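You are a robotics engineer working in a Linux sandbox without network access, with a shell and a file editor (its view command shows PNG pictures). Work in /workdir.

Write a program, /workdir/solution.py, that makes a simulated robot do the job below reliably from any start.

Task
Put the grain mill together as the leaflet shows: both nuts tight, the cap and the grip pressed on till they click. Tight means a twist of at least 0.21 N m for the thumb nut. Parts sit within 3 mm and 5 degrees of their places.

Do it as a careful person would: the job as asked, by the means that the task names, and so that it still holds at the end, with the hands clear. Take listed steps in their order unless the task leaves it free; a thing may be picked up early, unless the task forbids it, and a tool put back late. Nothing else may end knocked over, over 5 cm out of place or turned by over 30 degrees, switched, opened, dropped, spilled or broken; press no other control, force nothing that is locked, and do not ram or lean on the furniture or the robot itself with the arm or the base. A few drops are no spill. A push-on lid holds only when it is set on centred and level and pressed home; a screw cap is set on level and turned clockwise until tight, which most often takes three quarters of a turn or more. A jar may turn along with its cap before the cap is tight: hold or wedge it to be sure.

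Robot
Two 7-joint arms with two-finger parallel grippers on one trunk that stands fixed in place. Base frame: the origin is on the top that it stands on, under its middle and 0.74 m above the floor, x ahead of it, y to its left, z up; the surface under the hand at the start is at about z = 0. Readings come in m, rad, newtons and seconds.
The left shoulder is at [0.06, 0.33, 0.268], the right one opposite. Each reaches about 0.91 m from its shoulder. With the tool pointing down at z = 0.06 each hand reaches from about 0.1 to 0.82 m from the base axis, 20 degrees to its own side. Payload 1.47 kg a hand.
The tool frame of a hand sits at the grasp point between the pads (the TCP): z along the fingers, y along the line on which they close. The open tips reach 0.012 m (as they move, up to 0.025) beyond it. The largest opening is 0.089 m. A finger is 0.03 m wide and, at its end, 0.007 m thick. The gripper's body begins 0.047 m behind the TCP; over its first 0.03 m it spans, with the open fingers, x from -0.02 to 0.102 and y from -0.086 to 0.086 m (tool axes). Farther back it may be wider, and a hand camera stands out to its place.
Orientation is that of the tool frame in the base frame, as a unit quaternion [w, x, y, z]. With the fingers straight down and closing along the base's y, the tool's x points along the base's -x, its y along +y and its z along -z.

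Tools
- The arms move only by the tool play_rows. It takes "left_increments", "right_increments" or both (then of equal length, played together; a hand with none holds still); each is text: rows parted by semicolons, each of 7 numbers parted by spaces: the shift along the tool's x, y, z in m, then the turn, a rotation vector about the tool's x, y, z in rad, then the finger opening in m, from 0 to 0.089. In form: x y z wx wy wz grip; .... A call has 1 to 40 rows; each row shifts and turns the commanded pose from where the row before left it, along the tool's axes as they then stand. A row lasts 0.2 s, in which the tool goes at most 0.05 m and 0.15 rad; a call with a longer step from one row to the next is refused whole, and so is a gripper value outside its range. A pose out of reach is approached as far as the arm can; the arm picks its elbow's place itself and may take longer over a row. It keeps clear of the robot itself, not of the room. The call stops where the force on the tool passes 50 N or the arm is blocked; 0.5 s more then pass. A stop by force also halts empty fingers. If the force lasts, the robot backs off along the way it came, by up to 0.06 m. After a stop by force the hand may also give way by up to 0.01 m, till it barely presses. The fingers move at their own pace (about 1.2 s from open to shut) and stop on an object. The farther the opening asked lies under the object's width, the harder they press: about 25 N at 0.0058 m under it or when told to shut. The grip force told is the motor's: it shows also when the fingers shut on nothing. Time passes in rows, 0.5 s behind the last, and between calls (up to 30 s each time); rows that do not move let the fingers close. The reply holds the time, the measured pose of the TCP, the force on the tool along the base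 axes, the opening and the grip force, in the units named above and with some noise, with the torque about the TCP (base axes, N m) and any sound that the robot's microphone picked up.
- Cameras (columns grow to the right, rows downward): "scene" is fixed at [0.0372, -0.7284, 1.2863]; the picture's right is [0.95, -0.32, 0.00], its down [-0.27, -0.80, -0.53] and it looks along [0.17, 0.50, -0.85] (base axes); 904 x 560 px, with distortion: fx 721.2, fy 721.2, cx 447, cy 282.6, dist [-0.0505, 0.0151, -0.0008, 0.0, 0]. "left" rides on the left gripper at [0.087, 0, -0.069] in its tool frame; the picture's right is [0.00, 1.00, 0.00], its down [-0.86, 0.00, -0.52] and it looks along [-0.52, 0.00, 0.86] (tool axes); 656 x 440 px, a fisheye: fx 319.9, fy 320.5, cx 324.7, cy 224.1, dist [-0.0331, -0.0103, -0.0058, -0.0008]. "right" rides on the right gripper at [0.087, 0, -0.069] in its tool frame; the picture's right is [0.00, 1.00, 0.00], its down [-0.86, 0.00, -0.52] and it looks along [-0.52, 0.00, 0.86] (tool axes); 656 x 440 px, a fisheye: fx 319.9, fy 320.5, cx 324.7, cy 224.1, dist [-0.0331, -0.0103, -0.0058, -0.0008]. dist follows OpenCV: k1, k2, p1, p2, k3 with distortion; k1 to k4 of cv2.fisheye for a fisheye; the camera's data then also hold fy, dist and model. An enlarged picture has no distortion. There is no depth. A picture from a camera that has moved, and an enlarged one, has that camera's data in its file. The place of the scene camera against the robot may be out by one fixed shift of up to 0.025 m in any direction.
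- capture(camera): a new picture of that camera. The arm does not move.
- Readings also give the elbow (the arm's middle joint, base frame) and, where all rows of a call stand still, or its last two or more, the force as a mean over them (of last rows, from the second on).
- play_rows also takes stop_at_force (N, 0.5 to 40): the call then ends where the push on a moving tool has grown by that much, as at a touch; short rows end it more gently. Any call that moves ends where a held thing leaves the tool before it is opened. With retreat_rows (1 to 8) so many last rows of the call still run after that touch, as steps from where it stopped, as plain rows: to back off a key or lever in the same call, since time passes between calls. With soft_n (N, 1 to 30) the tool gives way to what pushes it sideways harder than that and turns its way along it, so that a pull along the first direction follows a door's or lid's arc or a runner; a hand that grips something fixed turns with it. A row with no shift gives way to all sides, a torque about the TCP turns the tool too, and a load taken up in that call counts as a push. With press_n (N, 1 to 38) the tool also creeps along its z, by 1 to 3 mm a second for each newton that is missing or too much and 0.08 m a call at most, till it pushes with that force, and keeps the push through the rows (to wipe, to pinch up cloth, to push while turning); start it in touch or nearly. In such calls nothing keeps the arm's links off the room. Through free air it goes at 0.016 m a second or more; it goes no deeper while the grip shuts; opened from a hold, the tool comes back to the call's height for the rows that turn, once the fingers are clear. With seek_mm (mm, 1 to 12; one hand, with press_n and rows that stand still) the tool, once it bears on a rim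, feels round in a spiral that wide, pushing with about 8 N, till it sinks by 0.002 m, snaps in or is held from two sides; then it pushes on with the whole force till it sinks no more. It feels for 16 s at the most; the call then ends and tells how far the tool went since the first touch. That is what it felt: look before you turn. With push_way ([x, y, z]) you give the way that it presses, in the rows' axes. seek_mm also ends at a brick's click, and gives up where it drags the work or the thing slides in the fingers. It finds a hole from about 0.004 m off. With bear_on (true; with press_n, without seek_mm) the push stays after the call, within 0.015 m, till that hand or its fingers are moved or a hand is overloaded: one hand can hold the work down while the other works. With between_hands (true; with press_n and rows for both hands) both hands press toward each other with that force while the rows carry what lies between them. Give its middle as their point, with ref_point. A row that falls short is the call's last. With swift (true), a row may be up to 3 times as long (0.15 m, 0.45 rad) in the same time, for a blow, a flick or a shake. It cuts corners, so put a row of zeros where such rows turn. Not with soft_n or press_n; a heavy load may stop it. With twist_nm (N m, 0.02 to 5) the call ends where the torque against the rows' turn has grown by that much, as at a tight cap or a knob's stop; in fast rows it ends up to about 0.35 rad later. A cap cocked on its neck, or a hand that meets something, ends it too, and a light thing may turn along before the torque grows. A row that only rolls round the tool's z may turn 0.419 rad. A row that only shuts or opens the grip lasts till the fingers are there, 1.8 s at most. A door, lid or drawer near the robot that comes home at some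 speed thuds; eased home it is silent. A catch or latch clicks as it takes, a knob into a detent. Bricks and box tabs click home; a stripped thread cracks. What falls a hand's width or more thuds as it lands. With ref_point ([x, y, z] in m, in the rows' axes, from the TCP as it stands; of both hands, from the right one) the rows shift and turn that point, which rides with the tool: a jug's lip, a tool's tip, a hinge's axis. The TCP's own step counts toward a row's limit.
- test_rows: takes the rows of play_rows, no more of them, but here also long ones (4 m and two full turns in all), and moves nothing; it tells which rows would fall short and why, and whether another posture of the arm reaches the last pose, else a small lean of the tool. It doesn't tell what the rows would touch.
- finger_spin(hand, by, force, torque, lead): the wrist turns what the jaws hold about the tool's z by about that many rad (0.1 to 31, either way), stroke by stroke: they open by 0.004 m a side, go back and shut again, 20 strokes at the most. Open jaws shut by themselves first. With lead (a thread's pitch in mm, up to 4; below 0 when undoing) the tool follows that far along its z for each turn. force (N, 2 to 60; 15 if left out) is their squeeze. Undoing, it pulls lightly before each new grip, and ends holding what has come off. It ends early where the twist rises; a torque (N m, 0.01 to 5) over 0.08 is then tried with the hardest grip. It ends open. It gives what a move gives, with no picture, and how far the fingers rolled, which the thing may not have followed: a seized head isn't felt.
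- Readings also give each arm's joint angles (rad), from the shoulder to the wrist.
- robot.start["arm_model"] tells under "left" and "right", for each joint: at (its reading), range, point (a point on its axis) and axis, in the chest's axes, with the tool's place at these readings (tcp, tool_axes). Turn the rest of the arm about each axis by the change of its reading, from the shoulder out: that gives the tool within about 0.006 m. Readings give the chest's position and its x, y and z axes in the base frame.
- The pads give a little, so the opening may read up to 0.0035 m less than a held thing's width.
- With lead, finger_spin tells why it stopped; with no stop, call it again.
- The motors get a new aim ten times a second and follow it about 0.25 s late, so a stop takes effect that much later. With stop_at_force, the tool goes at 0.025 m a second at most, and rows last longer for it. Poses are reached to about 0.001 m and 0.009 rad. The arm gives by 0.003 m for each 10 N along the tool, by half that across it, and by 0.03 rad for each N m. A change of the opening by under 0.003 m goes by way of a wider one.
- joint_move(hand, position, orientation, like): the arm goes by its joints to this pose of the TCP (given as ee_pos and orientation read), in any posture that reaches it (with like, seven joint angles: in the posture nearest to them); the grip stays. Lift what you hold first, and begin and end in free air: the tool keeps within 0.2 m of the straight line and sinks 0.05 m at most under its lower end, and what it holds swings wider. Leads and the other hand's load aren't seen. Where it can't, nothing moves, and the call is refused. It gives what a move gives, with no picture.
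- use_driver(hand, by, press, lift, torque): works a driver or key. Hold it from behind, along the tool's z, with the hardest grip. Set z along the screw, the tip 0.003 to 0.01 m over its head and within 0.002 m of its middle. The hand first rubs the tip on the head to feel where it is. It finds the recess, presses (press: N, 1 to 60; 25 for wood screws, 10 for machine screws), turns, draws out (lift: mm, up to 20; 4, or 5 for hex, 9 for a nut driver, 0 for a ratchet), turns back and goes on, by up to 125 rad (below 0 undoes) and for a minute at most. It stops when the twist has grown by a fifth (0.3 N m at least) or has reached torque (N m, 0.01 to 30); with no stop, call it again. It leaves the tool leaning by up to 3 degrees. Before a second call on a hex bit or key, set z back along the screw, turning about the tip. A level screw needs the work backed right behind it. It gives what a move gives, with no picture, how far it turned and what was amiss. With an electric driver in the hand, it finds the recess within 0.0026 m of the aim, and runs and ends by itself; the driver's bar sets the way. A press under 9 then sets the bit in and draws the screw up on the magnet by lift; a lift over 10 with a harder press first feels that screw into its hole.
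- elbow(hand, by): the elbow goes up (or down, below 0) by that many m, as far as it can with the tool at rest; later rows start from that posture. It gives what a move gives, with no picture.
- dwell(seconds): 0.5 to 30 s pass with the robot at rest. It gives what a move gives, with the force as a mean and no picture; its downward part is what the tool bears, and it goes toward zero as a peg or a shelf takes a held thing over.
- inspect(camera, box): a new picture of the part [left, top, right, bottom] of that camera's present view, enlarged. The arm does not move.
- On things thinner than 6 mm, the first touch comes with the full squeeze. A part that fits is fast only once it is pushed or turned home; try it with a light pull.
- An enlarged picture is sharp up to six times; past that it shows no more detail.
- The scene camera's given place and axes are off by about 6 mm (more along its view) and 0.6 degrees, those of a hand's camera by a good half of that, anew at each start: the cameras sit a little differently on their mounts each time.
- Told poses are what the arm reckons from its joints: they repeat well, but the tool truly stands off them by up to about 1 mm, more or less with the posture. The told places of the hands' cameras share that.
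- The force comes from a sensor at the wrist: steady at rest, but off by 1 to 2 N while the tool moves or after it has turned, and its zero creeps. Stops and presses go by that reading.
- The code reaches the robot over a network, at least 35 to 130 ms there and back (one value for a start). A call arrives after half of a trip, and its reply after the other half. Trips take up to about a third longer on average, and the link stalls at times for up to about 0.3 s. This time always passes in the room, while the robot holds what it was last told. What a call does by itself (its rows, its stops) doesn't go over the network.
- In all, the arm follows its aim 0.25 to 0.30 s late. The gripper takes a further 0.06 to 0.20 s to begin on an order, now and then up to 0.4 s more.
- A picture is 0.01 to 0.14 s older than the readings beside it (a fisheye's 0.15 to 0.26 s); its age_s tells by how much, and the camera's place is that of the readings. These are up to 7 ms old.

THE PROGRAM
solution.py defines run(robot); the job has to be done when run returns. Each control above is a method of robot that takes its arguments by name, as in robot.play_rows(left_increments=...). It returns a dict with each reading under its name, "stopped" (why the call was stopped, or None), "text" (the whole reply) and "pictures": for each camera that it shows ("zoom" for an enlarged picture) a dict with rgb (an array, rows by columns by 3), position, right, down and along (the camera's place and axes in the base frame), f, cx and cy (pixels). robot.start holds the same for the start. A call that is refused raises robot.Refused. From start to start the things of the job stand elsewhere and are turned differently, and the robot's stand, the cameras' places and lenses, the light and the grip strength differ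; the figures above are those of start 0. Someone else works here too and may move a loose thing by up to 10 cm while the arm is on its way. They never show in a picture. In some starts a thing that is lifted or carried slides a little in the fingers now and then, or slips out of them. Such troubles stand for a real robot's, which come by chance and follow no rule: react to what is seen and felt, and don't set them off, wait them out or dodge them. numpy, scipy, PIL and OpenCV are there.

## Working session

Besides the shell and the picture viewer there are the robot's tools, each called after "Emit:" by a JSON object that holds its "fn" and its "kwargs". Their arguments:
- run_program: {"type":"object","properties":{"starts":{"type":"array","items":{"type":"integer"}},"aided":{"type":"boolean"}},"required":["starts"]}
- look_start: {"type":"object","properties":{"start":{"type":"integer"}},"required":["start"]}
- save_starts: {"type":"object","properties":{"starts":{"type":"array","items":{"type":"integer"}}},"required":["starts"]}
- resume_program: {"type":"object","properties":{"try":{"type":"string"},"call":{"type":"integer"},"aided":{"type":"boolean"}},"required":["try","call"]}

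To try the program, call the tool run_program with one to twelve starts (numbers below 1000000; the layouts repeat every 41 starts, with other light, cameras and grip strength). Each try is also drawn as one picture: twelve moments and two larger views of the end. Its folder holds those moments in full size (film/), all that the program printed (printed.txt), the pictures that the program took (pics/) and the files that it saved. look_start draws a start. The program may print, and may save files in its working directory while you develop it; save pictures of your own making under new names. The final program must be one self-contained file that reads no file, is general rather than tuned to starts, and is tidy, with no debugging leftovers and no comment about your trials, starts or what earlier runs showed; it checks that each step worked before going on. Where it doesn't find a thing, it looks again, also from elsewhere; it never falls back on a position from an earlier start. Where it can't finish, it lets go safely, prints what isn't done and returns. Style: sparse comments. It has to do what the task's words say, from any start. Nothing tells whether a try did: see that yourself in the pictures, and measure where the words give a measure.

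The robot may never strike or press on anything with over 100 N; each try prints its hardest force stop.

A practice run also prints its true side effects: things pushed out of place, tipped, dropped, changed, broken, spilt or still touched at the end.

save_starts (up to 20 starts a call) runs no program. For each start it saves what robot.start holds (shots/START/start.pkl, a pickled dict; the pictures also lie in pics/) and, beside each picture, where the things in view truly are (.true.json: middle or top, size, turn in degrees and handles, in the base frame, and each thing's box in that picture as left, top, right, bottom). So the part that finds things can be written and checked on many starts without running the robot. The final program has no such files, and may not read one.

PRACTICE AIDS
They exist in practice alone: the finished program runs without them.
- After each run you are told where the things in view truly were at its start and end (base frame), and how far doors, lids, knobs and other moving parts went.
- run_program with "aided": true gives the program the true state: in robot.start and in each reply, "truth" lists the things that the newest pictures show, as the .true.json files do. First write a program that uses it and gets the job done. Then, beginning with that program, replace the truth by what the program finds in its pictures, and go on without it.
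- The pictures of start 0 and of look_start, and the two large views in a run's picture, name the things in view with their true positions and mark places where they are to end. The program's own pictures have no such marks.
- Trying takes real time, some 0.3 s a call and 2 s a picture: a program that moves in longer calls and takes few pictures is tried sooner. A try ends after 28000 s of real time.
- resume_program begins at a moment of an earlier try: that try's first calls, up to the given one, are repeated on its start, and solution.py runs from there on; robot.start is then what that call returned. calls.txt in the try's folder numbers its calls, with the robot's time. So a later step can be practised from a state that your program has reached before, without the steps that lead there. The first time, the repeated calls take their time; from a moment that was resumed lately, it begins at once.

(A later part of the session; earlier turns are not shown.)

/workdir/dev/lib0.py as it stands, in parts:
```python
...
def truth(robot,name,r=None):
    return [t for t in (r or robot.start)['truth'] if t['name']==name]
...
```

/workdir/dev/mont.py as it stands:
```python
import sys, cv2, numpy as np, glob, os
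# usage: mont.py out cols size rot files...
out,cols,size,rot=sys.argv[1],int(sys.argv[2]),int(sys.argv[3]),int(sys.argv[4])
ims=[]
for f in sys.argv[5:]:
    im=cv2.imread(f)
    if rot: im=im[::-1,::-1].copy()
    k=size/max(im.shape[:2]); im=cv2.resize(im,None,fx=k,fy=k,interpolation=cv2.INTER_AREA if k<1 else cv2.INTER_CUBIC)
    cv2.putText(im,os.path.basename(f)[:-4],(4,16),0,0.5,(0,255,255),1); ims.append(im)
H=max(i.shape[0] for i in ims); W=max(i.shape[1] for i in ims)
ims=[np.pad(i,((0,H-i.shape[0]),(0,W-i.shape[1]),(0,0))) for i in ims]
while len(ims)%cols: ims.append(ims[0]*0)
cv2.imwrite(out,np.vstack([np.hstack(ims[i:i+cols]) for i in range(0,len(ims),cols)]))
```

View /workdir/runs/004_start0/film.png

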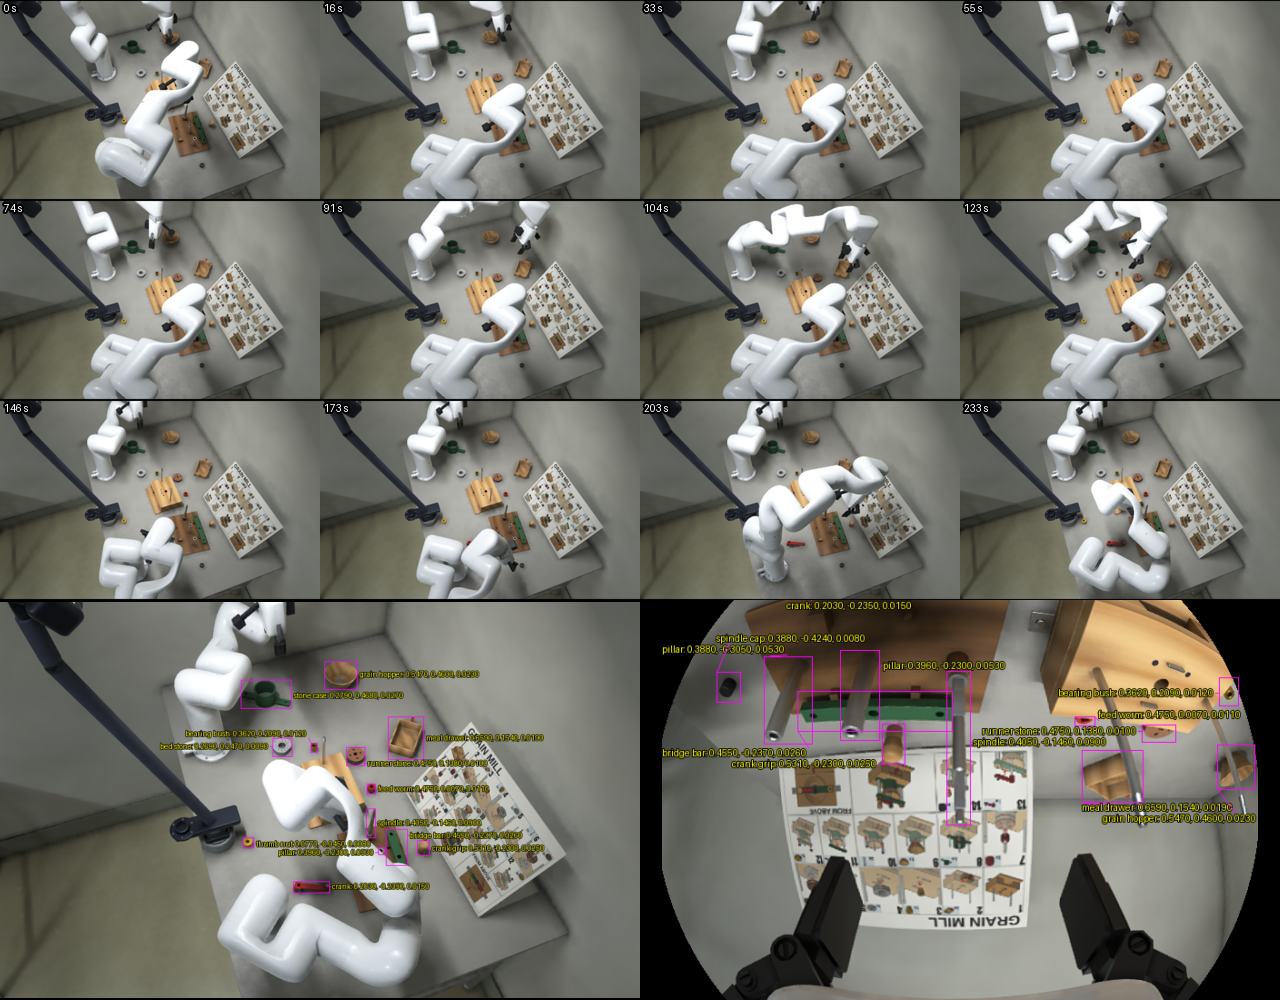

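```bash
cd /workdir; cd runs/004_start0; head -8 printed.txt; python3 - <<'E'
import pickle,glob,os,numpy as np
np.set_printoptions(precision=2,suppress=True)
for n in 'drawer hopper case bed bush runner worm baseL crank nut cap grip spindle rack sptop'.split():
  for f in sorted(glob.glob(f's_{n}?.pkl')):
    d=pickle.load(open(f,'rb')); print(f,d['p'],d['q'])
E
python3 ../../dev/mont.py ../../tmp/a.png 4 480 0 s_drawer?.png s_hopper?.png s_case?.png s_bed?.png s_bush?.png
```

```text
off left [-0.0877  0.0176  0.0203] [ 0.0025 -0.1705  0.0014]
off left [-0.0861  0.0178  0.0631] [ 0.0025 -0.1702  0.0014]
STOP stopped in row 1 (left hand): the arm was blocked; the commanded pose is now the measured one
off left [-0.034  -0.2298 -0.0003] [-0.3427 -0.9219 -0.6366]
STOP stopped in row 4 (left hand): the arm was blocked (forearm on something outside); the commanded pose is now the measured one
off left [ 0.1427 -0.0178 -0.0004] [ 0.0289  0.7855 -0.0053]
STOP stopped in row 2 (left hand): the arm was blocked (forearm on something outside); the commanded pose is now the measured one
off left [ 0.1365 -0.0204  0.0997] [ 0.0438  0.7493 -0.0141]
s_drawer0.pkl [0.61 0.17 0.28] [ 0.27  1.04 -0.27  0.27  0.33  2.2  -2.9 ]
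s_drawer1.pkl [0.55 0.15 0.19] [-0.97  0.39  1.44  2.13 -0.67  0.84 -2.3 ]
s_drawer2.pkl [0.55 0.24 0.16] [-1.41  0.97  1.64  2.29 -1.12  0.82 -2.99]
s_hopper0.pkl [0.59 0.46 0.17] [-0.72  1.24  1.45  0.93 -1.1   2.2  -2.89]
s_hopper1.pkl [0.53 0.44 0.25] [-1.04  1.45  2.1   1.52 -1.34  2.33 -2.55]
s_case0.pkl [0.5  0.42 0.26] [-1.08  1.45  2.11  1.62 -1.24  2.35 -2.47]
s_case1.pkl [0.48 0.41 0.26] [-1.14  1.43  2.1   1.74 -1.19  2.3  -2.31]
s_case2.pkl [0.41 0.39 0.16] [-1.37  0.97  1.69  2.1  -0.9   1.85  0.19]
s_bed0.pkl [0.38 0.37 0.26] [-1.56  1.05  2.08  2.12 -0.77  1.95 -0.01]
s_bed1.pkl [0.34 0.25 0.11] [-1.4   0.74  1.68  2.43 -0.56  1.32  0.76]
s_bush0.pkl [0.36 0.25 0.26] [-1.7   0.98  2.21  2.36 -0.54  1.52  0.24]
s_bush1.pkl [0.47 0.21 0.12] [-0.72  0.73  1.15  1.84 -0.43  1.49  0.63]
s_runner0.pkl [0.48 0.17 0.23] [-1.38  1.18  1.84  2.25 -0.73  1.11 -0.76]
s_runner1.pkl [0.57 0.14 0.13] [-0.28  0.94  0.96  1.29 -0.51  1.62  0.65]
s_worm0.pkl [0.44 0.01 0.16] [-1.22 -0.02  2.01  2.38 -0.81  0.5   1.47]
s_worm1.pkl [0.56 0.01 0.13] [-2.2  -0.94  2.34  1.1   0.71  1.66  0.21]
s_baseL0.pkl [0.29 0.04 0.33] [-1.43  0.65  2.75  2.39 -0.8   1.34  1.56]
s_baseL1.pkl [0.33 0.08 0.33] [-1.15  1.41  2.27  2.4  -0.84  1.36 -0.14]
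s_baseL2.pkl [0.37 0.04 0.33] [-0.34  1.33  2.05  1.5  -0.72  2.14 -1.55]
s_baseL3.pkl [0.24 0.04 0.31] [-0.5   1.24  2.29  2.17 -0.85  1.91 -1.22]
s_baseL4.pkl [0.17 0.04 0.27] [-0.47  1.09  2.37  2.45 -0.93  1.82 -0.97]
s_crank0.pkl [ 0.24 -0.24  0.16] [ 1.08 -0.53 -0.74  2.62 -0.1   1.42 -2.6 ]
s_crank1.pkl [ 0.18 -0.33  0.26] [ 1.13 -1.83 -0.49  2.73 -0.43  2.01 -2.96]
s_crank2.pkl [ 0.22 -0.29  0.26] [ 2.17 -2.02 -0.42  2.57 -0.63  2.4  -3.07]
s_nut0.pkl [ 0.08 -0.01  0.2 ] [ 3.07 -0.14 -1.49  2.12 -0.11  1.58 -3.07]
s_nut1.pkl [ 0.08 -0.09  0.1 ] [ 2.13 -1.19 -0.95  3.1  -1.07  1.   -2.55]
s_cap0.pkl [ 0.43 -0.42  0.15] [ 1.81 -1.32 -1.41  1.87 -0.96  2.09 -2.47]
s_cap1.pkl [ 0.29 -0.42  0.12] [ 0.26 -1.95 -1.29  3.14 -1.39  1.54 -2.9 ]
s_grip0.pkl [ 0.57 -0.23  0.25] [ 2.81 -0.94 -2.05  0.92 -0.53  2.12 -2.6 ]
s_grip1.pkl [ 0.55 -0.31  0.26] [ 2.47 -1.76 -0.68  1.58 -1.54  2.47 -3.06]
s_spindle0.pkl [ 0.2  -0.15  0.25] [ 2.12 -1.25 -0.42  2.78 -0.86  1.77 -1.22]
s_spindle1.pkl [ 0.24 -0.23  0.26] [ 0.57 -1.68  0.04  3.03 -0.03  1.3  -2.99]
s_rack0.pkl [ 0.43 -0.23  0.28] [ 0.69  0.15 -0.53  1.73  0.15  1.82 -3.01]
s_rack1.pkl [ 0.3  -0.23  0.26] [ 0.68 -0.8  -0.21  2.58 -0.15  1.35 -2.58]
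s_rack2.pkl [ 0.38 -0.31  0.26] [ 2.44 -2.02 -0.43  2.22 -1.19  2.73 -3.06]
s_rack3.pkl [ 0.38 -0.31  0.26] [ 2.44 -2.02 -0.43  2.22 -1.19  2.73 -3.06]
s_sptop0.pkl [ 0.41 -0.11  0.22] [ 2.96 -1.59 -1.02  1.8  -1.39  2.65 -3.02]
s_sptop1.pkl [ 0.4  -0.15  0.23] [ 2.46 -1.7  -0.91  2.16 -1.28  2.19 -1.62]
s_sptop2.pkl [ 0.33 -0.15  0.22] [ 2.33 -1.67 -0.81  2.83 -1.55  2.13 -1.35]
```

View /workdir/tmp/a.png

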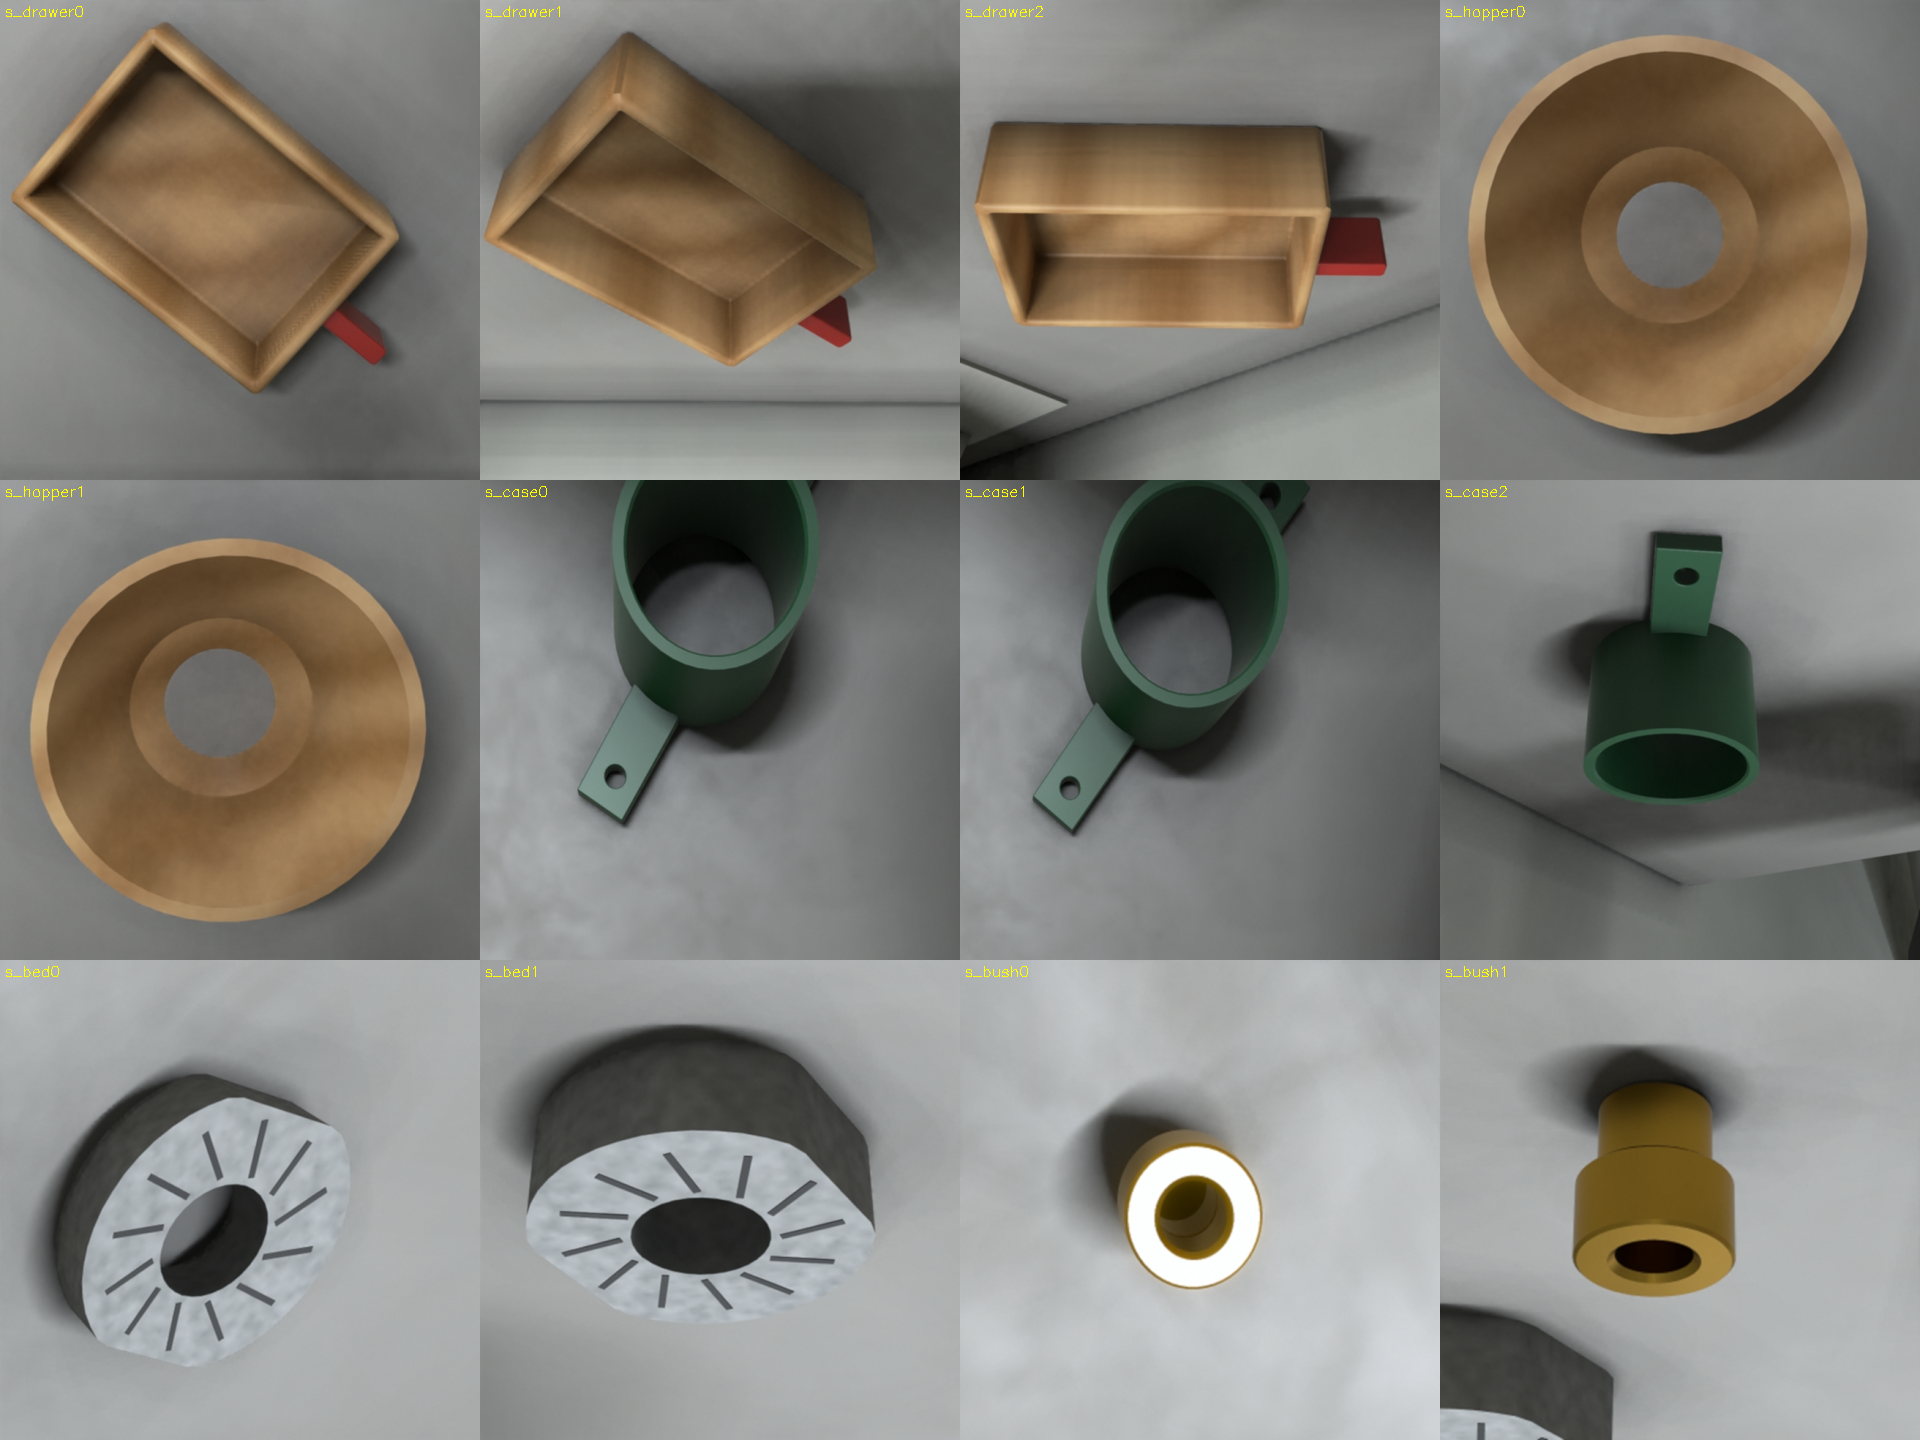

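```bash
cd /workdir/runs/004_start0; python3 ../../dev/mont.py ../../tmp/a.png 4 440 0 s_runner?.png s_worm?.png s_crank?.png s_nut?.png s_cap?.png s_grip1.png;  python3 ../../dev/mont.py ../../tmp/b.png 3 600 0 s_baseL[24].png s_spindle0.png s_rack1.png s_sptop[12].png
```

```text
(no output)
```

View /workdir/tmp/a.png

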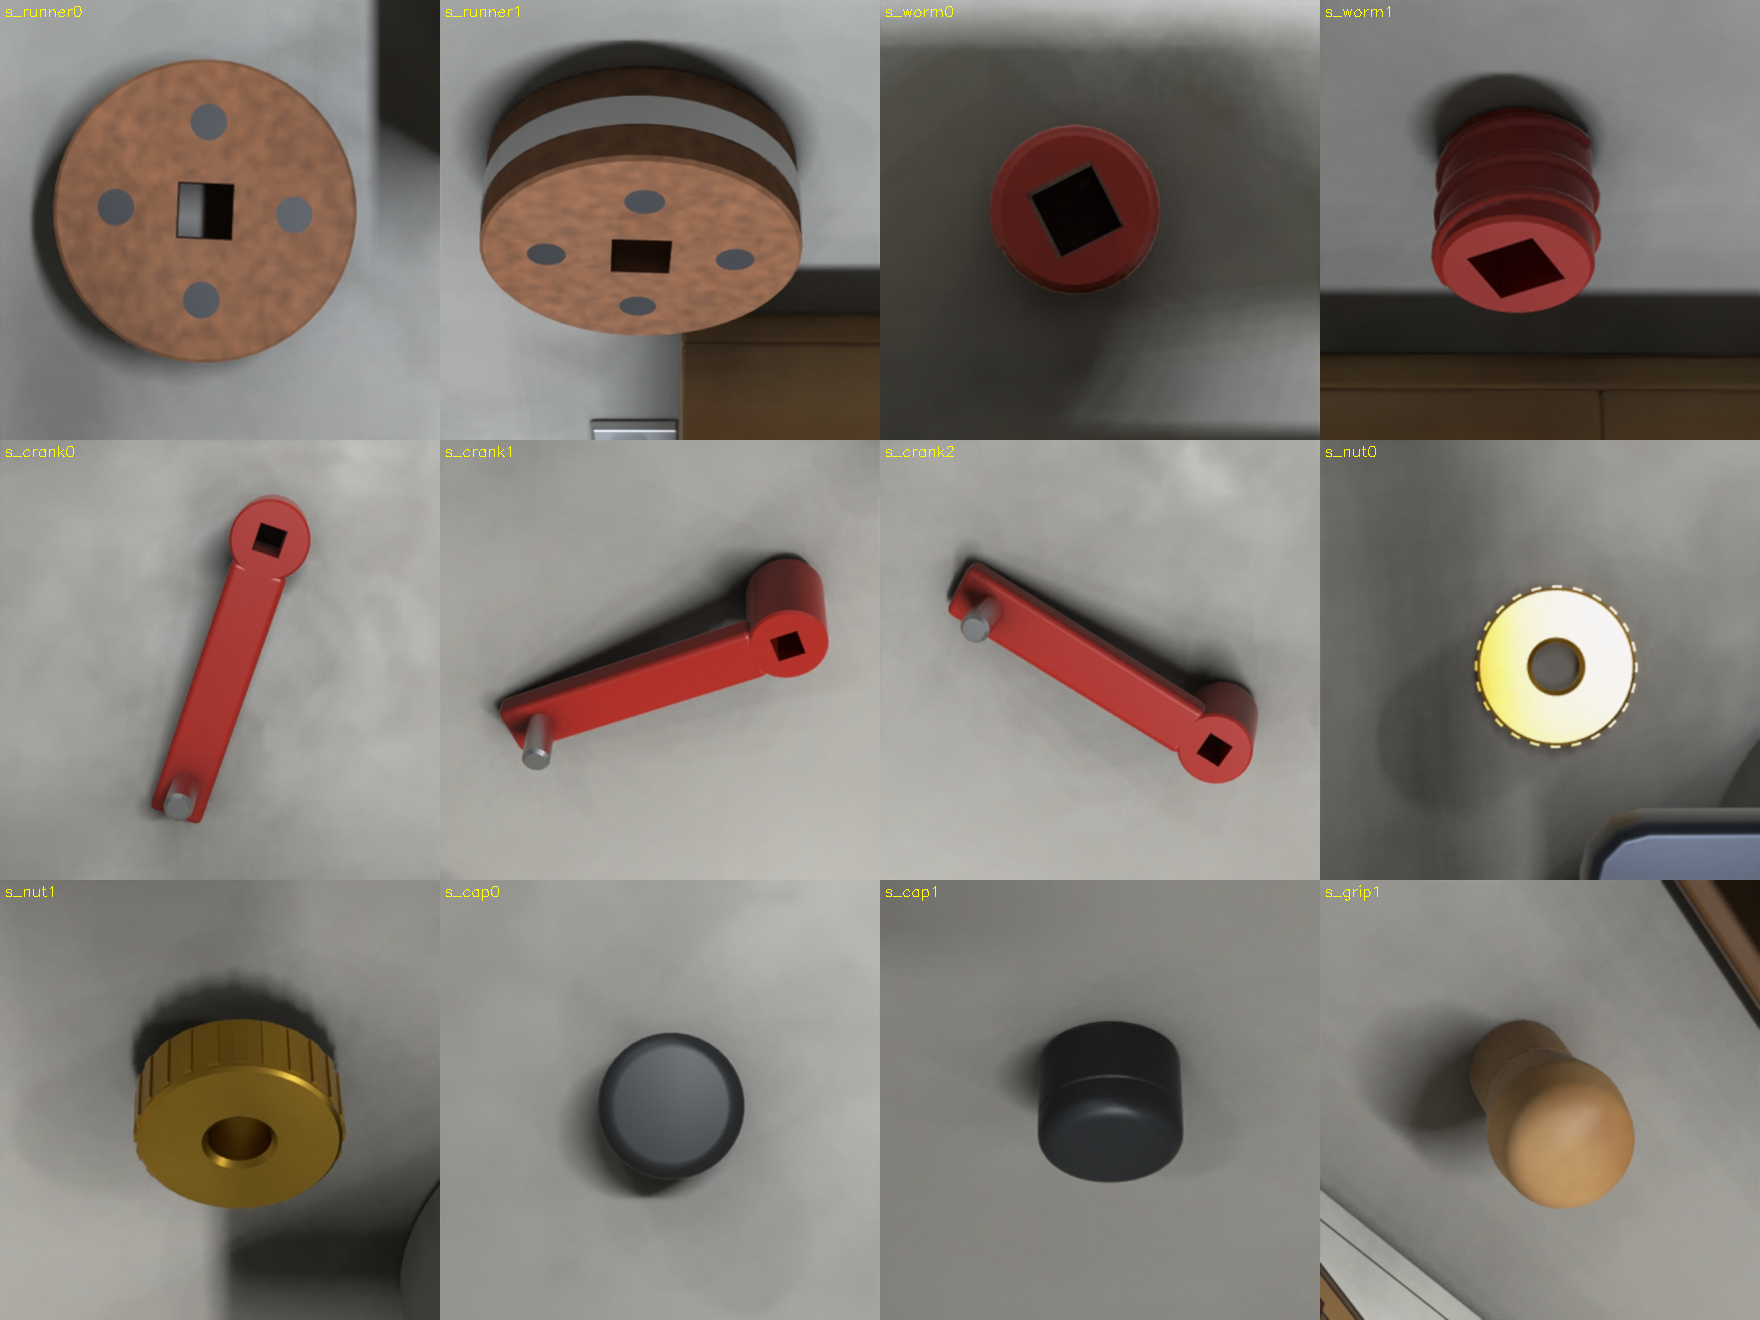

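View /workdir/tmp/b.png

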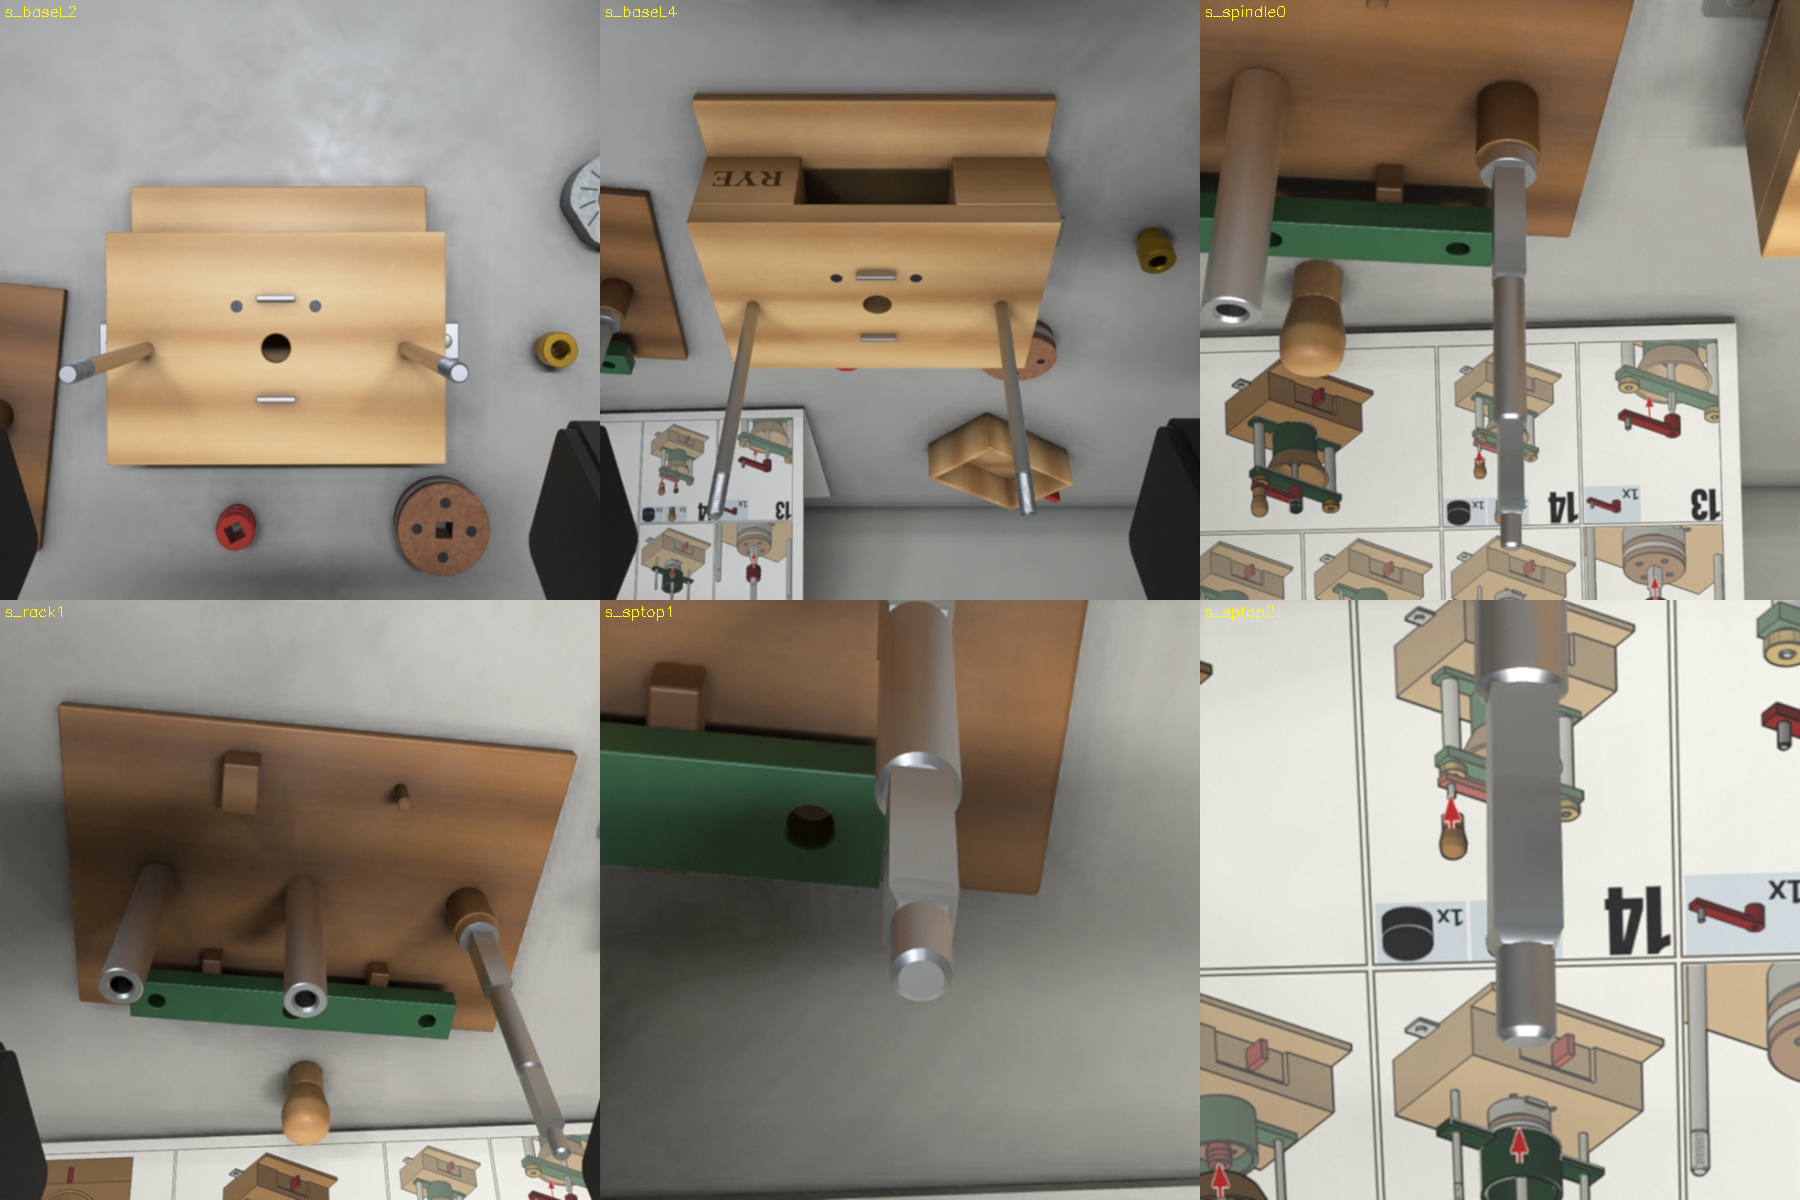

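```bash
cd /workdir; cat > tmp/c.py <<'E'
import pickle, numpy as np, cv2, json
np.set_printoptions(precision=4,suppress=True,linewidth=200)
def proj(pic,P):
    R=np.array([pic['right'],pic['down'],pic['along']]); v=(P-pic['position'])@R.T
    if pic.get('model')=='fisheye':
        r=np.hypot(v[...,0],v[...,1]); th=np.arctan2(r,v[...,2]); k=pic['dist']
        s=th*(1+sum(k[i]*th**(2*i+2) for i in range(4)))/r; ok=th<1.1
        x,y=v[...,0]*s,v[...,1]*s
    else:
        x,y=v[...,0]/v[...,2],v[...,1]/v[...,2]; r2=x*x+y*y; k=pic['dist']; s=1+k[0]*r2+k[1]*r2*r2; x=x*s;y=y*s; ok=(v[...,2]>0)&(r2<2.5)
    return np.where(ok,x*pic['f']+pic['cx'],-9).astype('f4'),(y*pic['fy']+pic['cy']).astype('f4')
ims=[];fs=[]
X,Y=np.meshgrid(np.arange(1.0,-0.2,-0.004),np.arange(0.9,-0.9,-0.004),indexing='ij'); P=np.dstack([X,Y,X*0])
for s in range(20):
    d=pickle.load(open(f'shots/{s}/start.pkl','rb'))
    o=[]
    for k in('left','right'):
        A=np.array(d['arm_model'][k]['tool_axes']); p=d['pictures'][k]
        o+= [A@(p['position']-d[k+'_ee_pos']),A@p['along'],A@p['right']]
    if s<6: print(s,*o,d['arm_model']['left']['point'][0],d['arm_model']['right']['point'][0])
    im=cv2.remap(d['pictures']['scene']['rgb'],*proj(d['pictures']['scene'],P),cv2.INTER_LINEAR)[:,:,::-1].copy()
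    for v in np.arange(-0.8,0.9,0.2): cv2.line(im,(int((0.9-v)/0.004),0),(int((0.9-v)/0.004),300),(0,160,160),1)
    for v in np.arange(0,0.9,0.2): cv2.line(im,(0,int((1-v)/0.004)),(450,int((1-v)/0.004)),(0,160,160),1)
    cv2.putText(im,str(s),(10,30),0,1,(0,255,255),2); ims.append(im)
    fs.append(d['pictures']['left']['rgb'][260:440,60:600,::-1])
cv2.imwrite('tmp/a.png',np.vstack([np.hstack(ims[i:i+4]) for i in range(0,20,4)]))
cv2.imwrite('tmp/b.png',np.vstack([np.hstack(fs[i:i+2]) for i in range(0,8,2)]))
E
python3 tmp/c.py
```

```text
0 [ 0.0871 -0.0005 -0.0694] [-0.5182 -0.0012  0.8552] [-0.0009  1.      0.0009] [ 0.0882  0.0002 -0.0684] [-0.5183 -0.0012  0.8552] [-0.0007  1.      0.001 ] [0.06, 0.33, 0.0] [0.06, -0.33, 0.0]
1 [ 0.0864  0.0004 -0.0695] [-0.5175  0.0014  0.8557] [-0.0003  1.     -0.0018] [ 0.0858 -0.0004 -0.0689] [-0.5173  0.0016  0.8558] [-0.0002  1.     -0.0019] [0.06, 0.33, 0.0] [0.06, -0.33, 0.0]
2 [ 0.0862  0.0002 -0.0693] [-0.517  -0.0002  0.8561] [0.0001 1.     0.0003] [ 0.0854  0.0001 -0.0687] [-0.5168 -0.0006  0.8561] [-0.0004  1.      0.0005] [0.06, 0.33, 0.0] [0.06, -0.33, 0.0]
3 [ 0.0867  0.0009 -0.0695] [-0.517  -0.0006  0.8559] [-0.0012  1.      0.    ] [ 0.0855  0.0006 -0.0686] [-0.5173 -0.0004  0.8559] [-0.0008  1.     -0.    ] [0.06, 0.33, 0.0] [0.06, -0.33, 0.0]
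4 [ 0.0866  0.0004 -0.0692] [-0.5174  0.0009  0.8557] [ 0.0001  1.     -0.001 ] [ 0.0857  0.0002 -0.0691] [-0.5174  0.0009  0.8557] [ 0.0002  1.     -0.001 ] [0.06, 0.33, 0.0] [0.06, -0.33, 0.0]
5 [ 0.0863 -0.0004 -0.0692] [-0.5165 -0.0018  0.8563] [-0.0012  1.      0.0013] [ 0.0868 -0.001  -0.0687] [-0.5166 -0.0017  0.8562] [-0.0013  1.      0.0012] [0.06, 0.33, 0.0] [0.06, -0.33, 0.0]
```

View /workdir/tmp/a.png

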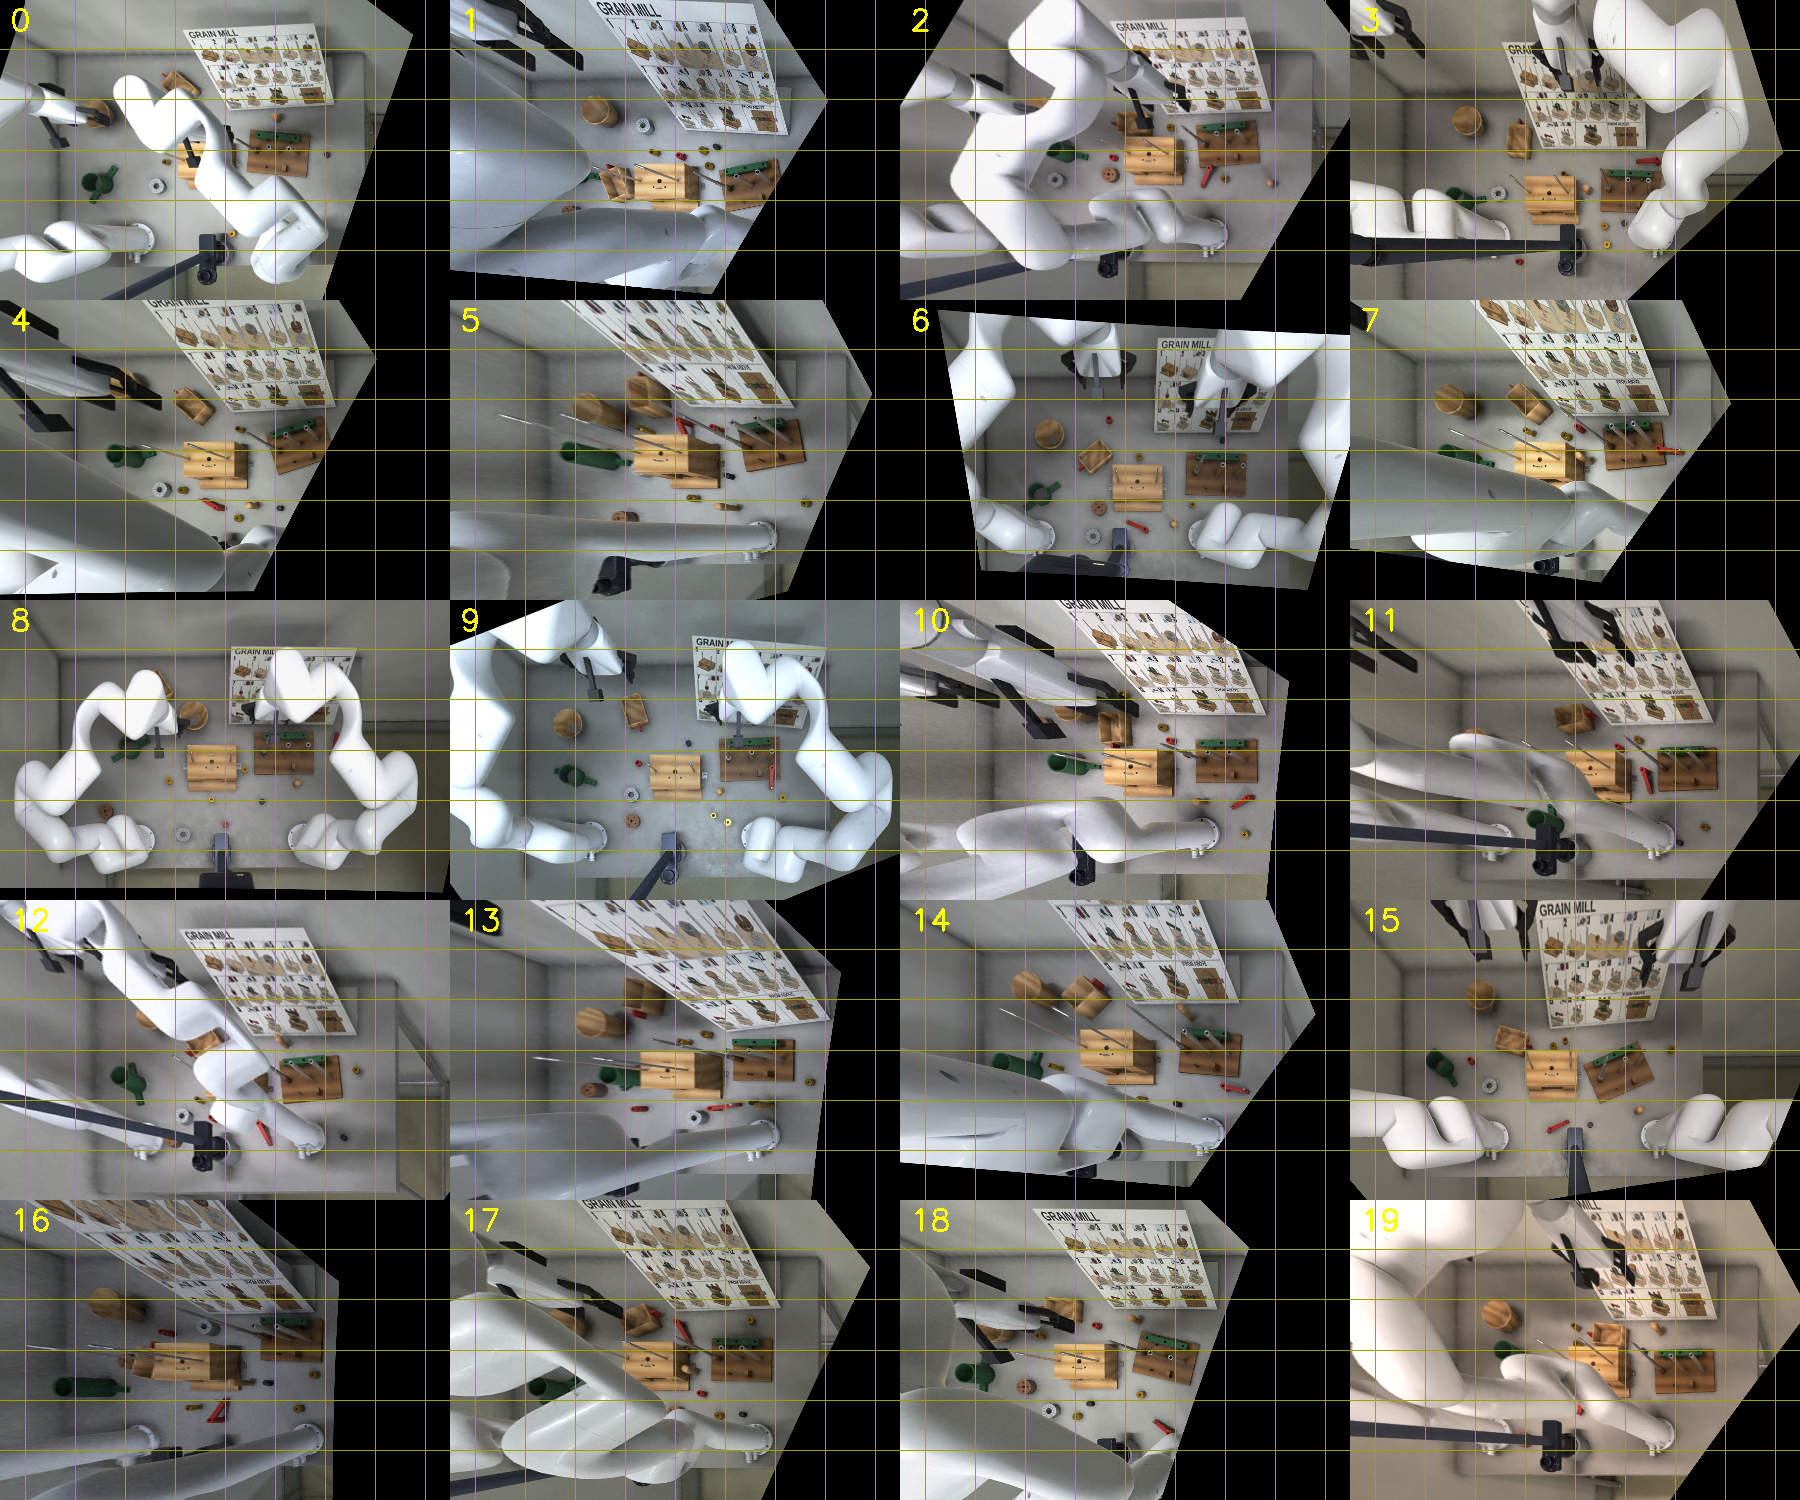

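View /workdir/tmp/b.png

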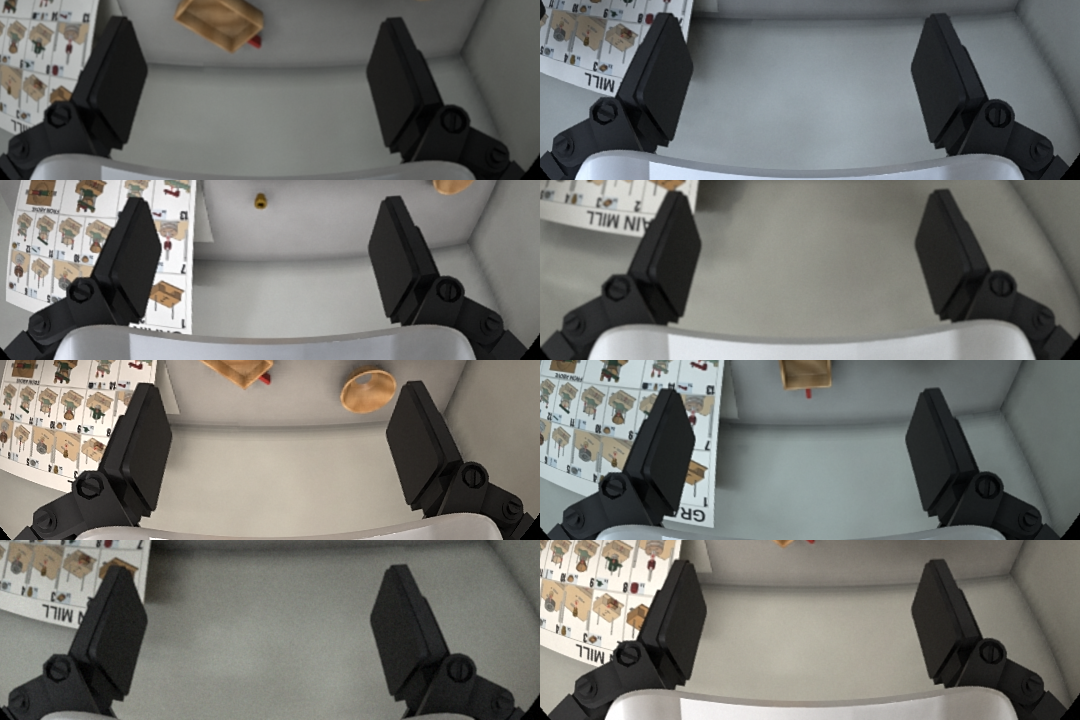

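```bash
cd /workdir; cat > tmp/c.py <<'E'
import pickle, glob, numpy as np, sys
sys.path.insert(0,'tmp'); from tr import truth
from scipy.spatial.transform import Rotation as Rot
np.set_printoptions(precision=2,suppress=True,linewidth=200)
M=pickle.load(open('shots/0/start.pkl','rb'))['arm_model']
def fk(m,q):
    R=np.eye(3);t=np.zeros(3)
    for a,p,d in zip(m['axis'],m['point'],np.array(q)-m['at']):
        a=np.array(a)/np.linalg.norm(a); Q=Rot.from_rotvec(a*d).as_matrix(); t=t+R@(p-Q@p); R=R@Q
    return t+R@m['tcp']+[0,0,0.268],R@np.array(m['tool_axes']).T
for f in sorted(glob.glob('runs/004_start0/s_*.pkl'))[::2]:
    d=pickle.load(open(f,'rb')); p,R=fk(M[d['side']],d['q'])
    print(f[16:26],d['side'],1000*d['R'].T@(d['position']-d['p']),1000*d['R'].T@d['along'],1000*(p-d['p']),d['f'],d['cx'],d['cy'])
for s in range(20):
    t=[t for t in truth(s) if t['name']=='crank'][0]
    if t['tilt']!=14: print(s,t)
for k in M:
    m=M[k]; q=np.zeros(7)
    R=np.eye(3);t=np.zeros(3)
    for a,p,d in zip(m['axis'],m['point'],np.array(q)-m['at']):
        print(k,1000*(t+R@p),R@a)
        a=np.array(a)/np.linalg.norm(a); Q=Rot.from_rotvec(a*d).as_matrix(); t=t+R@(p-Q@p); R=R@Q
    print(fk(m,q)[0]*1000,fk(m,q)[1].ravel())
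E
python3 tmp/c.py
```

```text
s_baseL0.p left [ 86.22   0.24 -69.36] [-516.61    0.96  856.23] [-0.1  -0.05 -0.38] 718.7 327.0 331.1
s_baseL2.p left [ 87.26  -0.18 -69.05] [-517.39   -1.04  855.75] [-0.38 -0.26  0.18] 718.7 330.0 331.1
s_baseL4.p left [ 87.15  -0.59 -69.51] [-517.71   -1.02  855.47] [ 0.49  0.48 -0.38] 719.4 330.0 328.2
s_bed1.pkl left [ 86.52   0.4  -68.98] [-516.4    -1.05  856.36] [-0.04  0.44 -0.33] 1750.1 329.0 337.2
s_bush1.pk left [ 86.48   0.41 -69.34] [-516.19   -0.4   856.49] [0.48 0.87 0.23] 2447.2 329.5 324.6
s_cap1.pkl right [ 87.76   0.2  -69.33] [-517.86   -0.19  855.55] [-0.01 -0.13 -0.06] 2447.2 349.2 320.7
s_case1.pk left [ 87.38  -0.5  -69.24] [-517.67   -1.88  855.59] [ 0.2  -0.31  0.4 ] 861.7 150.4 925.7
s_crank0.p right [ 87.04   0.42 -68.48] [-517.48   -1.54  855.7 ] [-0.01  0.37  0.  ] 1306.3 324.0 332.5
s_crank2.p right [ 86.32   1.12 -68.65] [-516.85   -0.7   856.09] [-0.03  0.14 -0.11] 1737.6 341.0 683.8
s_drawer1. left [ 87.06  -0.52 -69.44] [-518.79   -0.93  854.89] [ 0.28 -0.67  0.51] 1090.1 328.6 330.3
s_grip0.pk right [ 87.36   0.1  -68.34] [-518.77   -0.4   854.92] [ 0.1  -0.09  0.26] 2447.2 333.3 320.7
s_hopper0. left [ 87.09  -0.39 -69.15] [-517.31   -0.97  855.81] [-0.05  0.45 -0.33] 1103.2 332.6 330.0
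s_nut0.pkl right [ 86.42   1.28 -68.7 ] [-516.41   -2.74  856.34] [-0.46 -0.09 -0.01] 2447.2 337.1 320.7
s_rack0.pk right [ 86.92  -0.07 -68.27] [-517.63   -0.93  855.62] [0.15 0.31 0.1 ] 788.6 330.0 325.0
s_rack2.pk right [ 86.82   1.08 -68.7 ] [-516.8    -0.69  856.04] [ 0.  -0.1  0.2] 774.8 317.7 349.5
s_runner0. left [ 86.93   0.43 -69.24] [-516.75   -2.54  856.16] [0.22 0.07 0.02] 2447.2 344.8 309.3
s_spindle0 right [ 87.93   0.41 -69.22] [-518.79   -1.95  855.  ] [ 0.09 -0.21 -0.27] 1259.2 332.9 326.1
s_sptop0.p right [ 86.3    1.21 -68.92] [-516.88   -2.52  856.06] [-0.34  0.1   0.02] 1815.0 329.1 331.5
s_sptop2.p right [ 87.8    0.06 -69.69] [-516.9    -2.13  856.04] [-0.12  0.02 -0.14] 2146.6 332.6 335.5
s_worm1.pk left [ 86.35   0.3  -69.52] [-515.5     0.9   856.96] [-0.14 -0.16  0.11] 2447.2 333.3 340.4
2 {'name': 'crank', 'centre': [0.287, -0.31, 0.017], 'size': [0.097, 0.022, 0.044], 'yaw': 149.0, 'tilt': 19, 'foot_top_z': [-0.018, 0.053], 'box': [418, 347, 473, 364]}
7 {'name': 'crank', 'centre': [0.373, -0.37, 0.019], 'size': [0.097, 0.022, 0.044], 'yaw': -86.0, 'tilt': 20, 'foot_top_z': [-0.018, 0.057], 'box': [549, 455, 627, 535]}
9 {'name': 'crank', 'centre': [0.294, -0.386, 0.019], 'size': [0.097, 0.022, 0.044], 'yaw': 180.0, 'tilt': 20, 'foot_top_z': [-0.018, 0.057], 'box': [545, 317, 568, 358]}
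19 {'name': 'crank', 'centre': [0.177, -0.029, 0.02], 'size': [0.097, 0.022, 0.044], 'yaw': 148.0, 'tilt': 21, 'foot_top_z': [-0.018, 0.057], 'box': [334, 312, 355, 326]}
left [ 60. 330.   0.] [ 0.  0. -1.]
left [ 60. 330.   0.] [0. 1. 0.]
left [ 59.97 329.97 293.04] [ 0.  0. -1.]
left [112.48 330.02 293.02] [-0.  1.  0.]
left [ 34.91 330.02 635.52] [ 0. -0. -1.]
left [ 34.91 330.02 635.52] [-0.  1.  0.]
left [-41.07 329.96 732.54] [ 0.  0. -1.]
[ -41.05  329.94 1150.34] [-1.  0. -0. -0. -1. -0. -0. -0.  1.]
right [  60. -330.    0.] [0. 0. 1.]
right [  60. -330.    0.] [-0.  1.  0.]
right [  60.08 -329.93  293.05] [0. 0. 1.]
right [ 112.59 -330.06  293.06] [-0.  1. -0.]
right [  35.14 -329.99  635.52] [0. 0. 1.]
right [  35.14 -329.99  635.52] [ 0.  1. -0.]
right [ -40.84 -329.98  732.57] [0. 0. 1.]
[ -40.74 -330.03 1150.37] [-1. -0.  0.  0. -1.  0.  0.  0.  1.]
```

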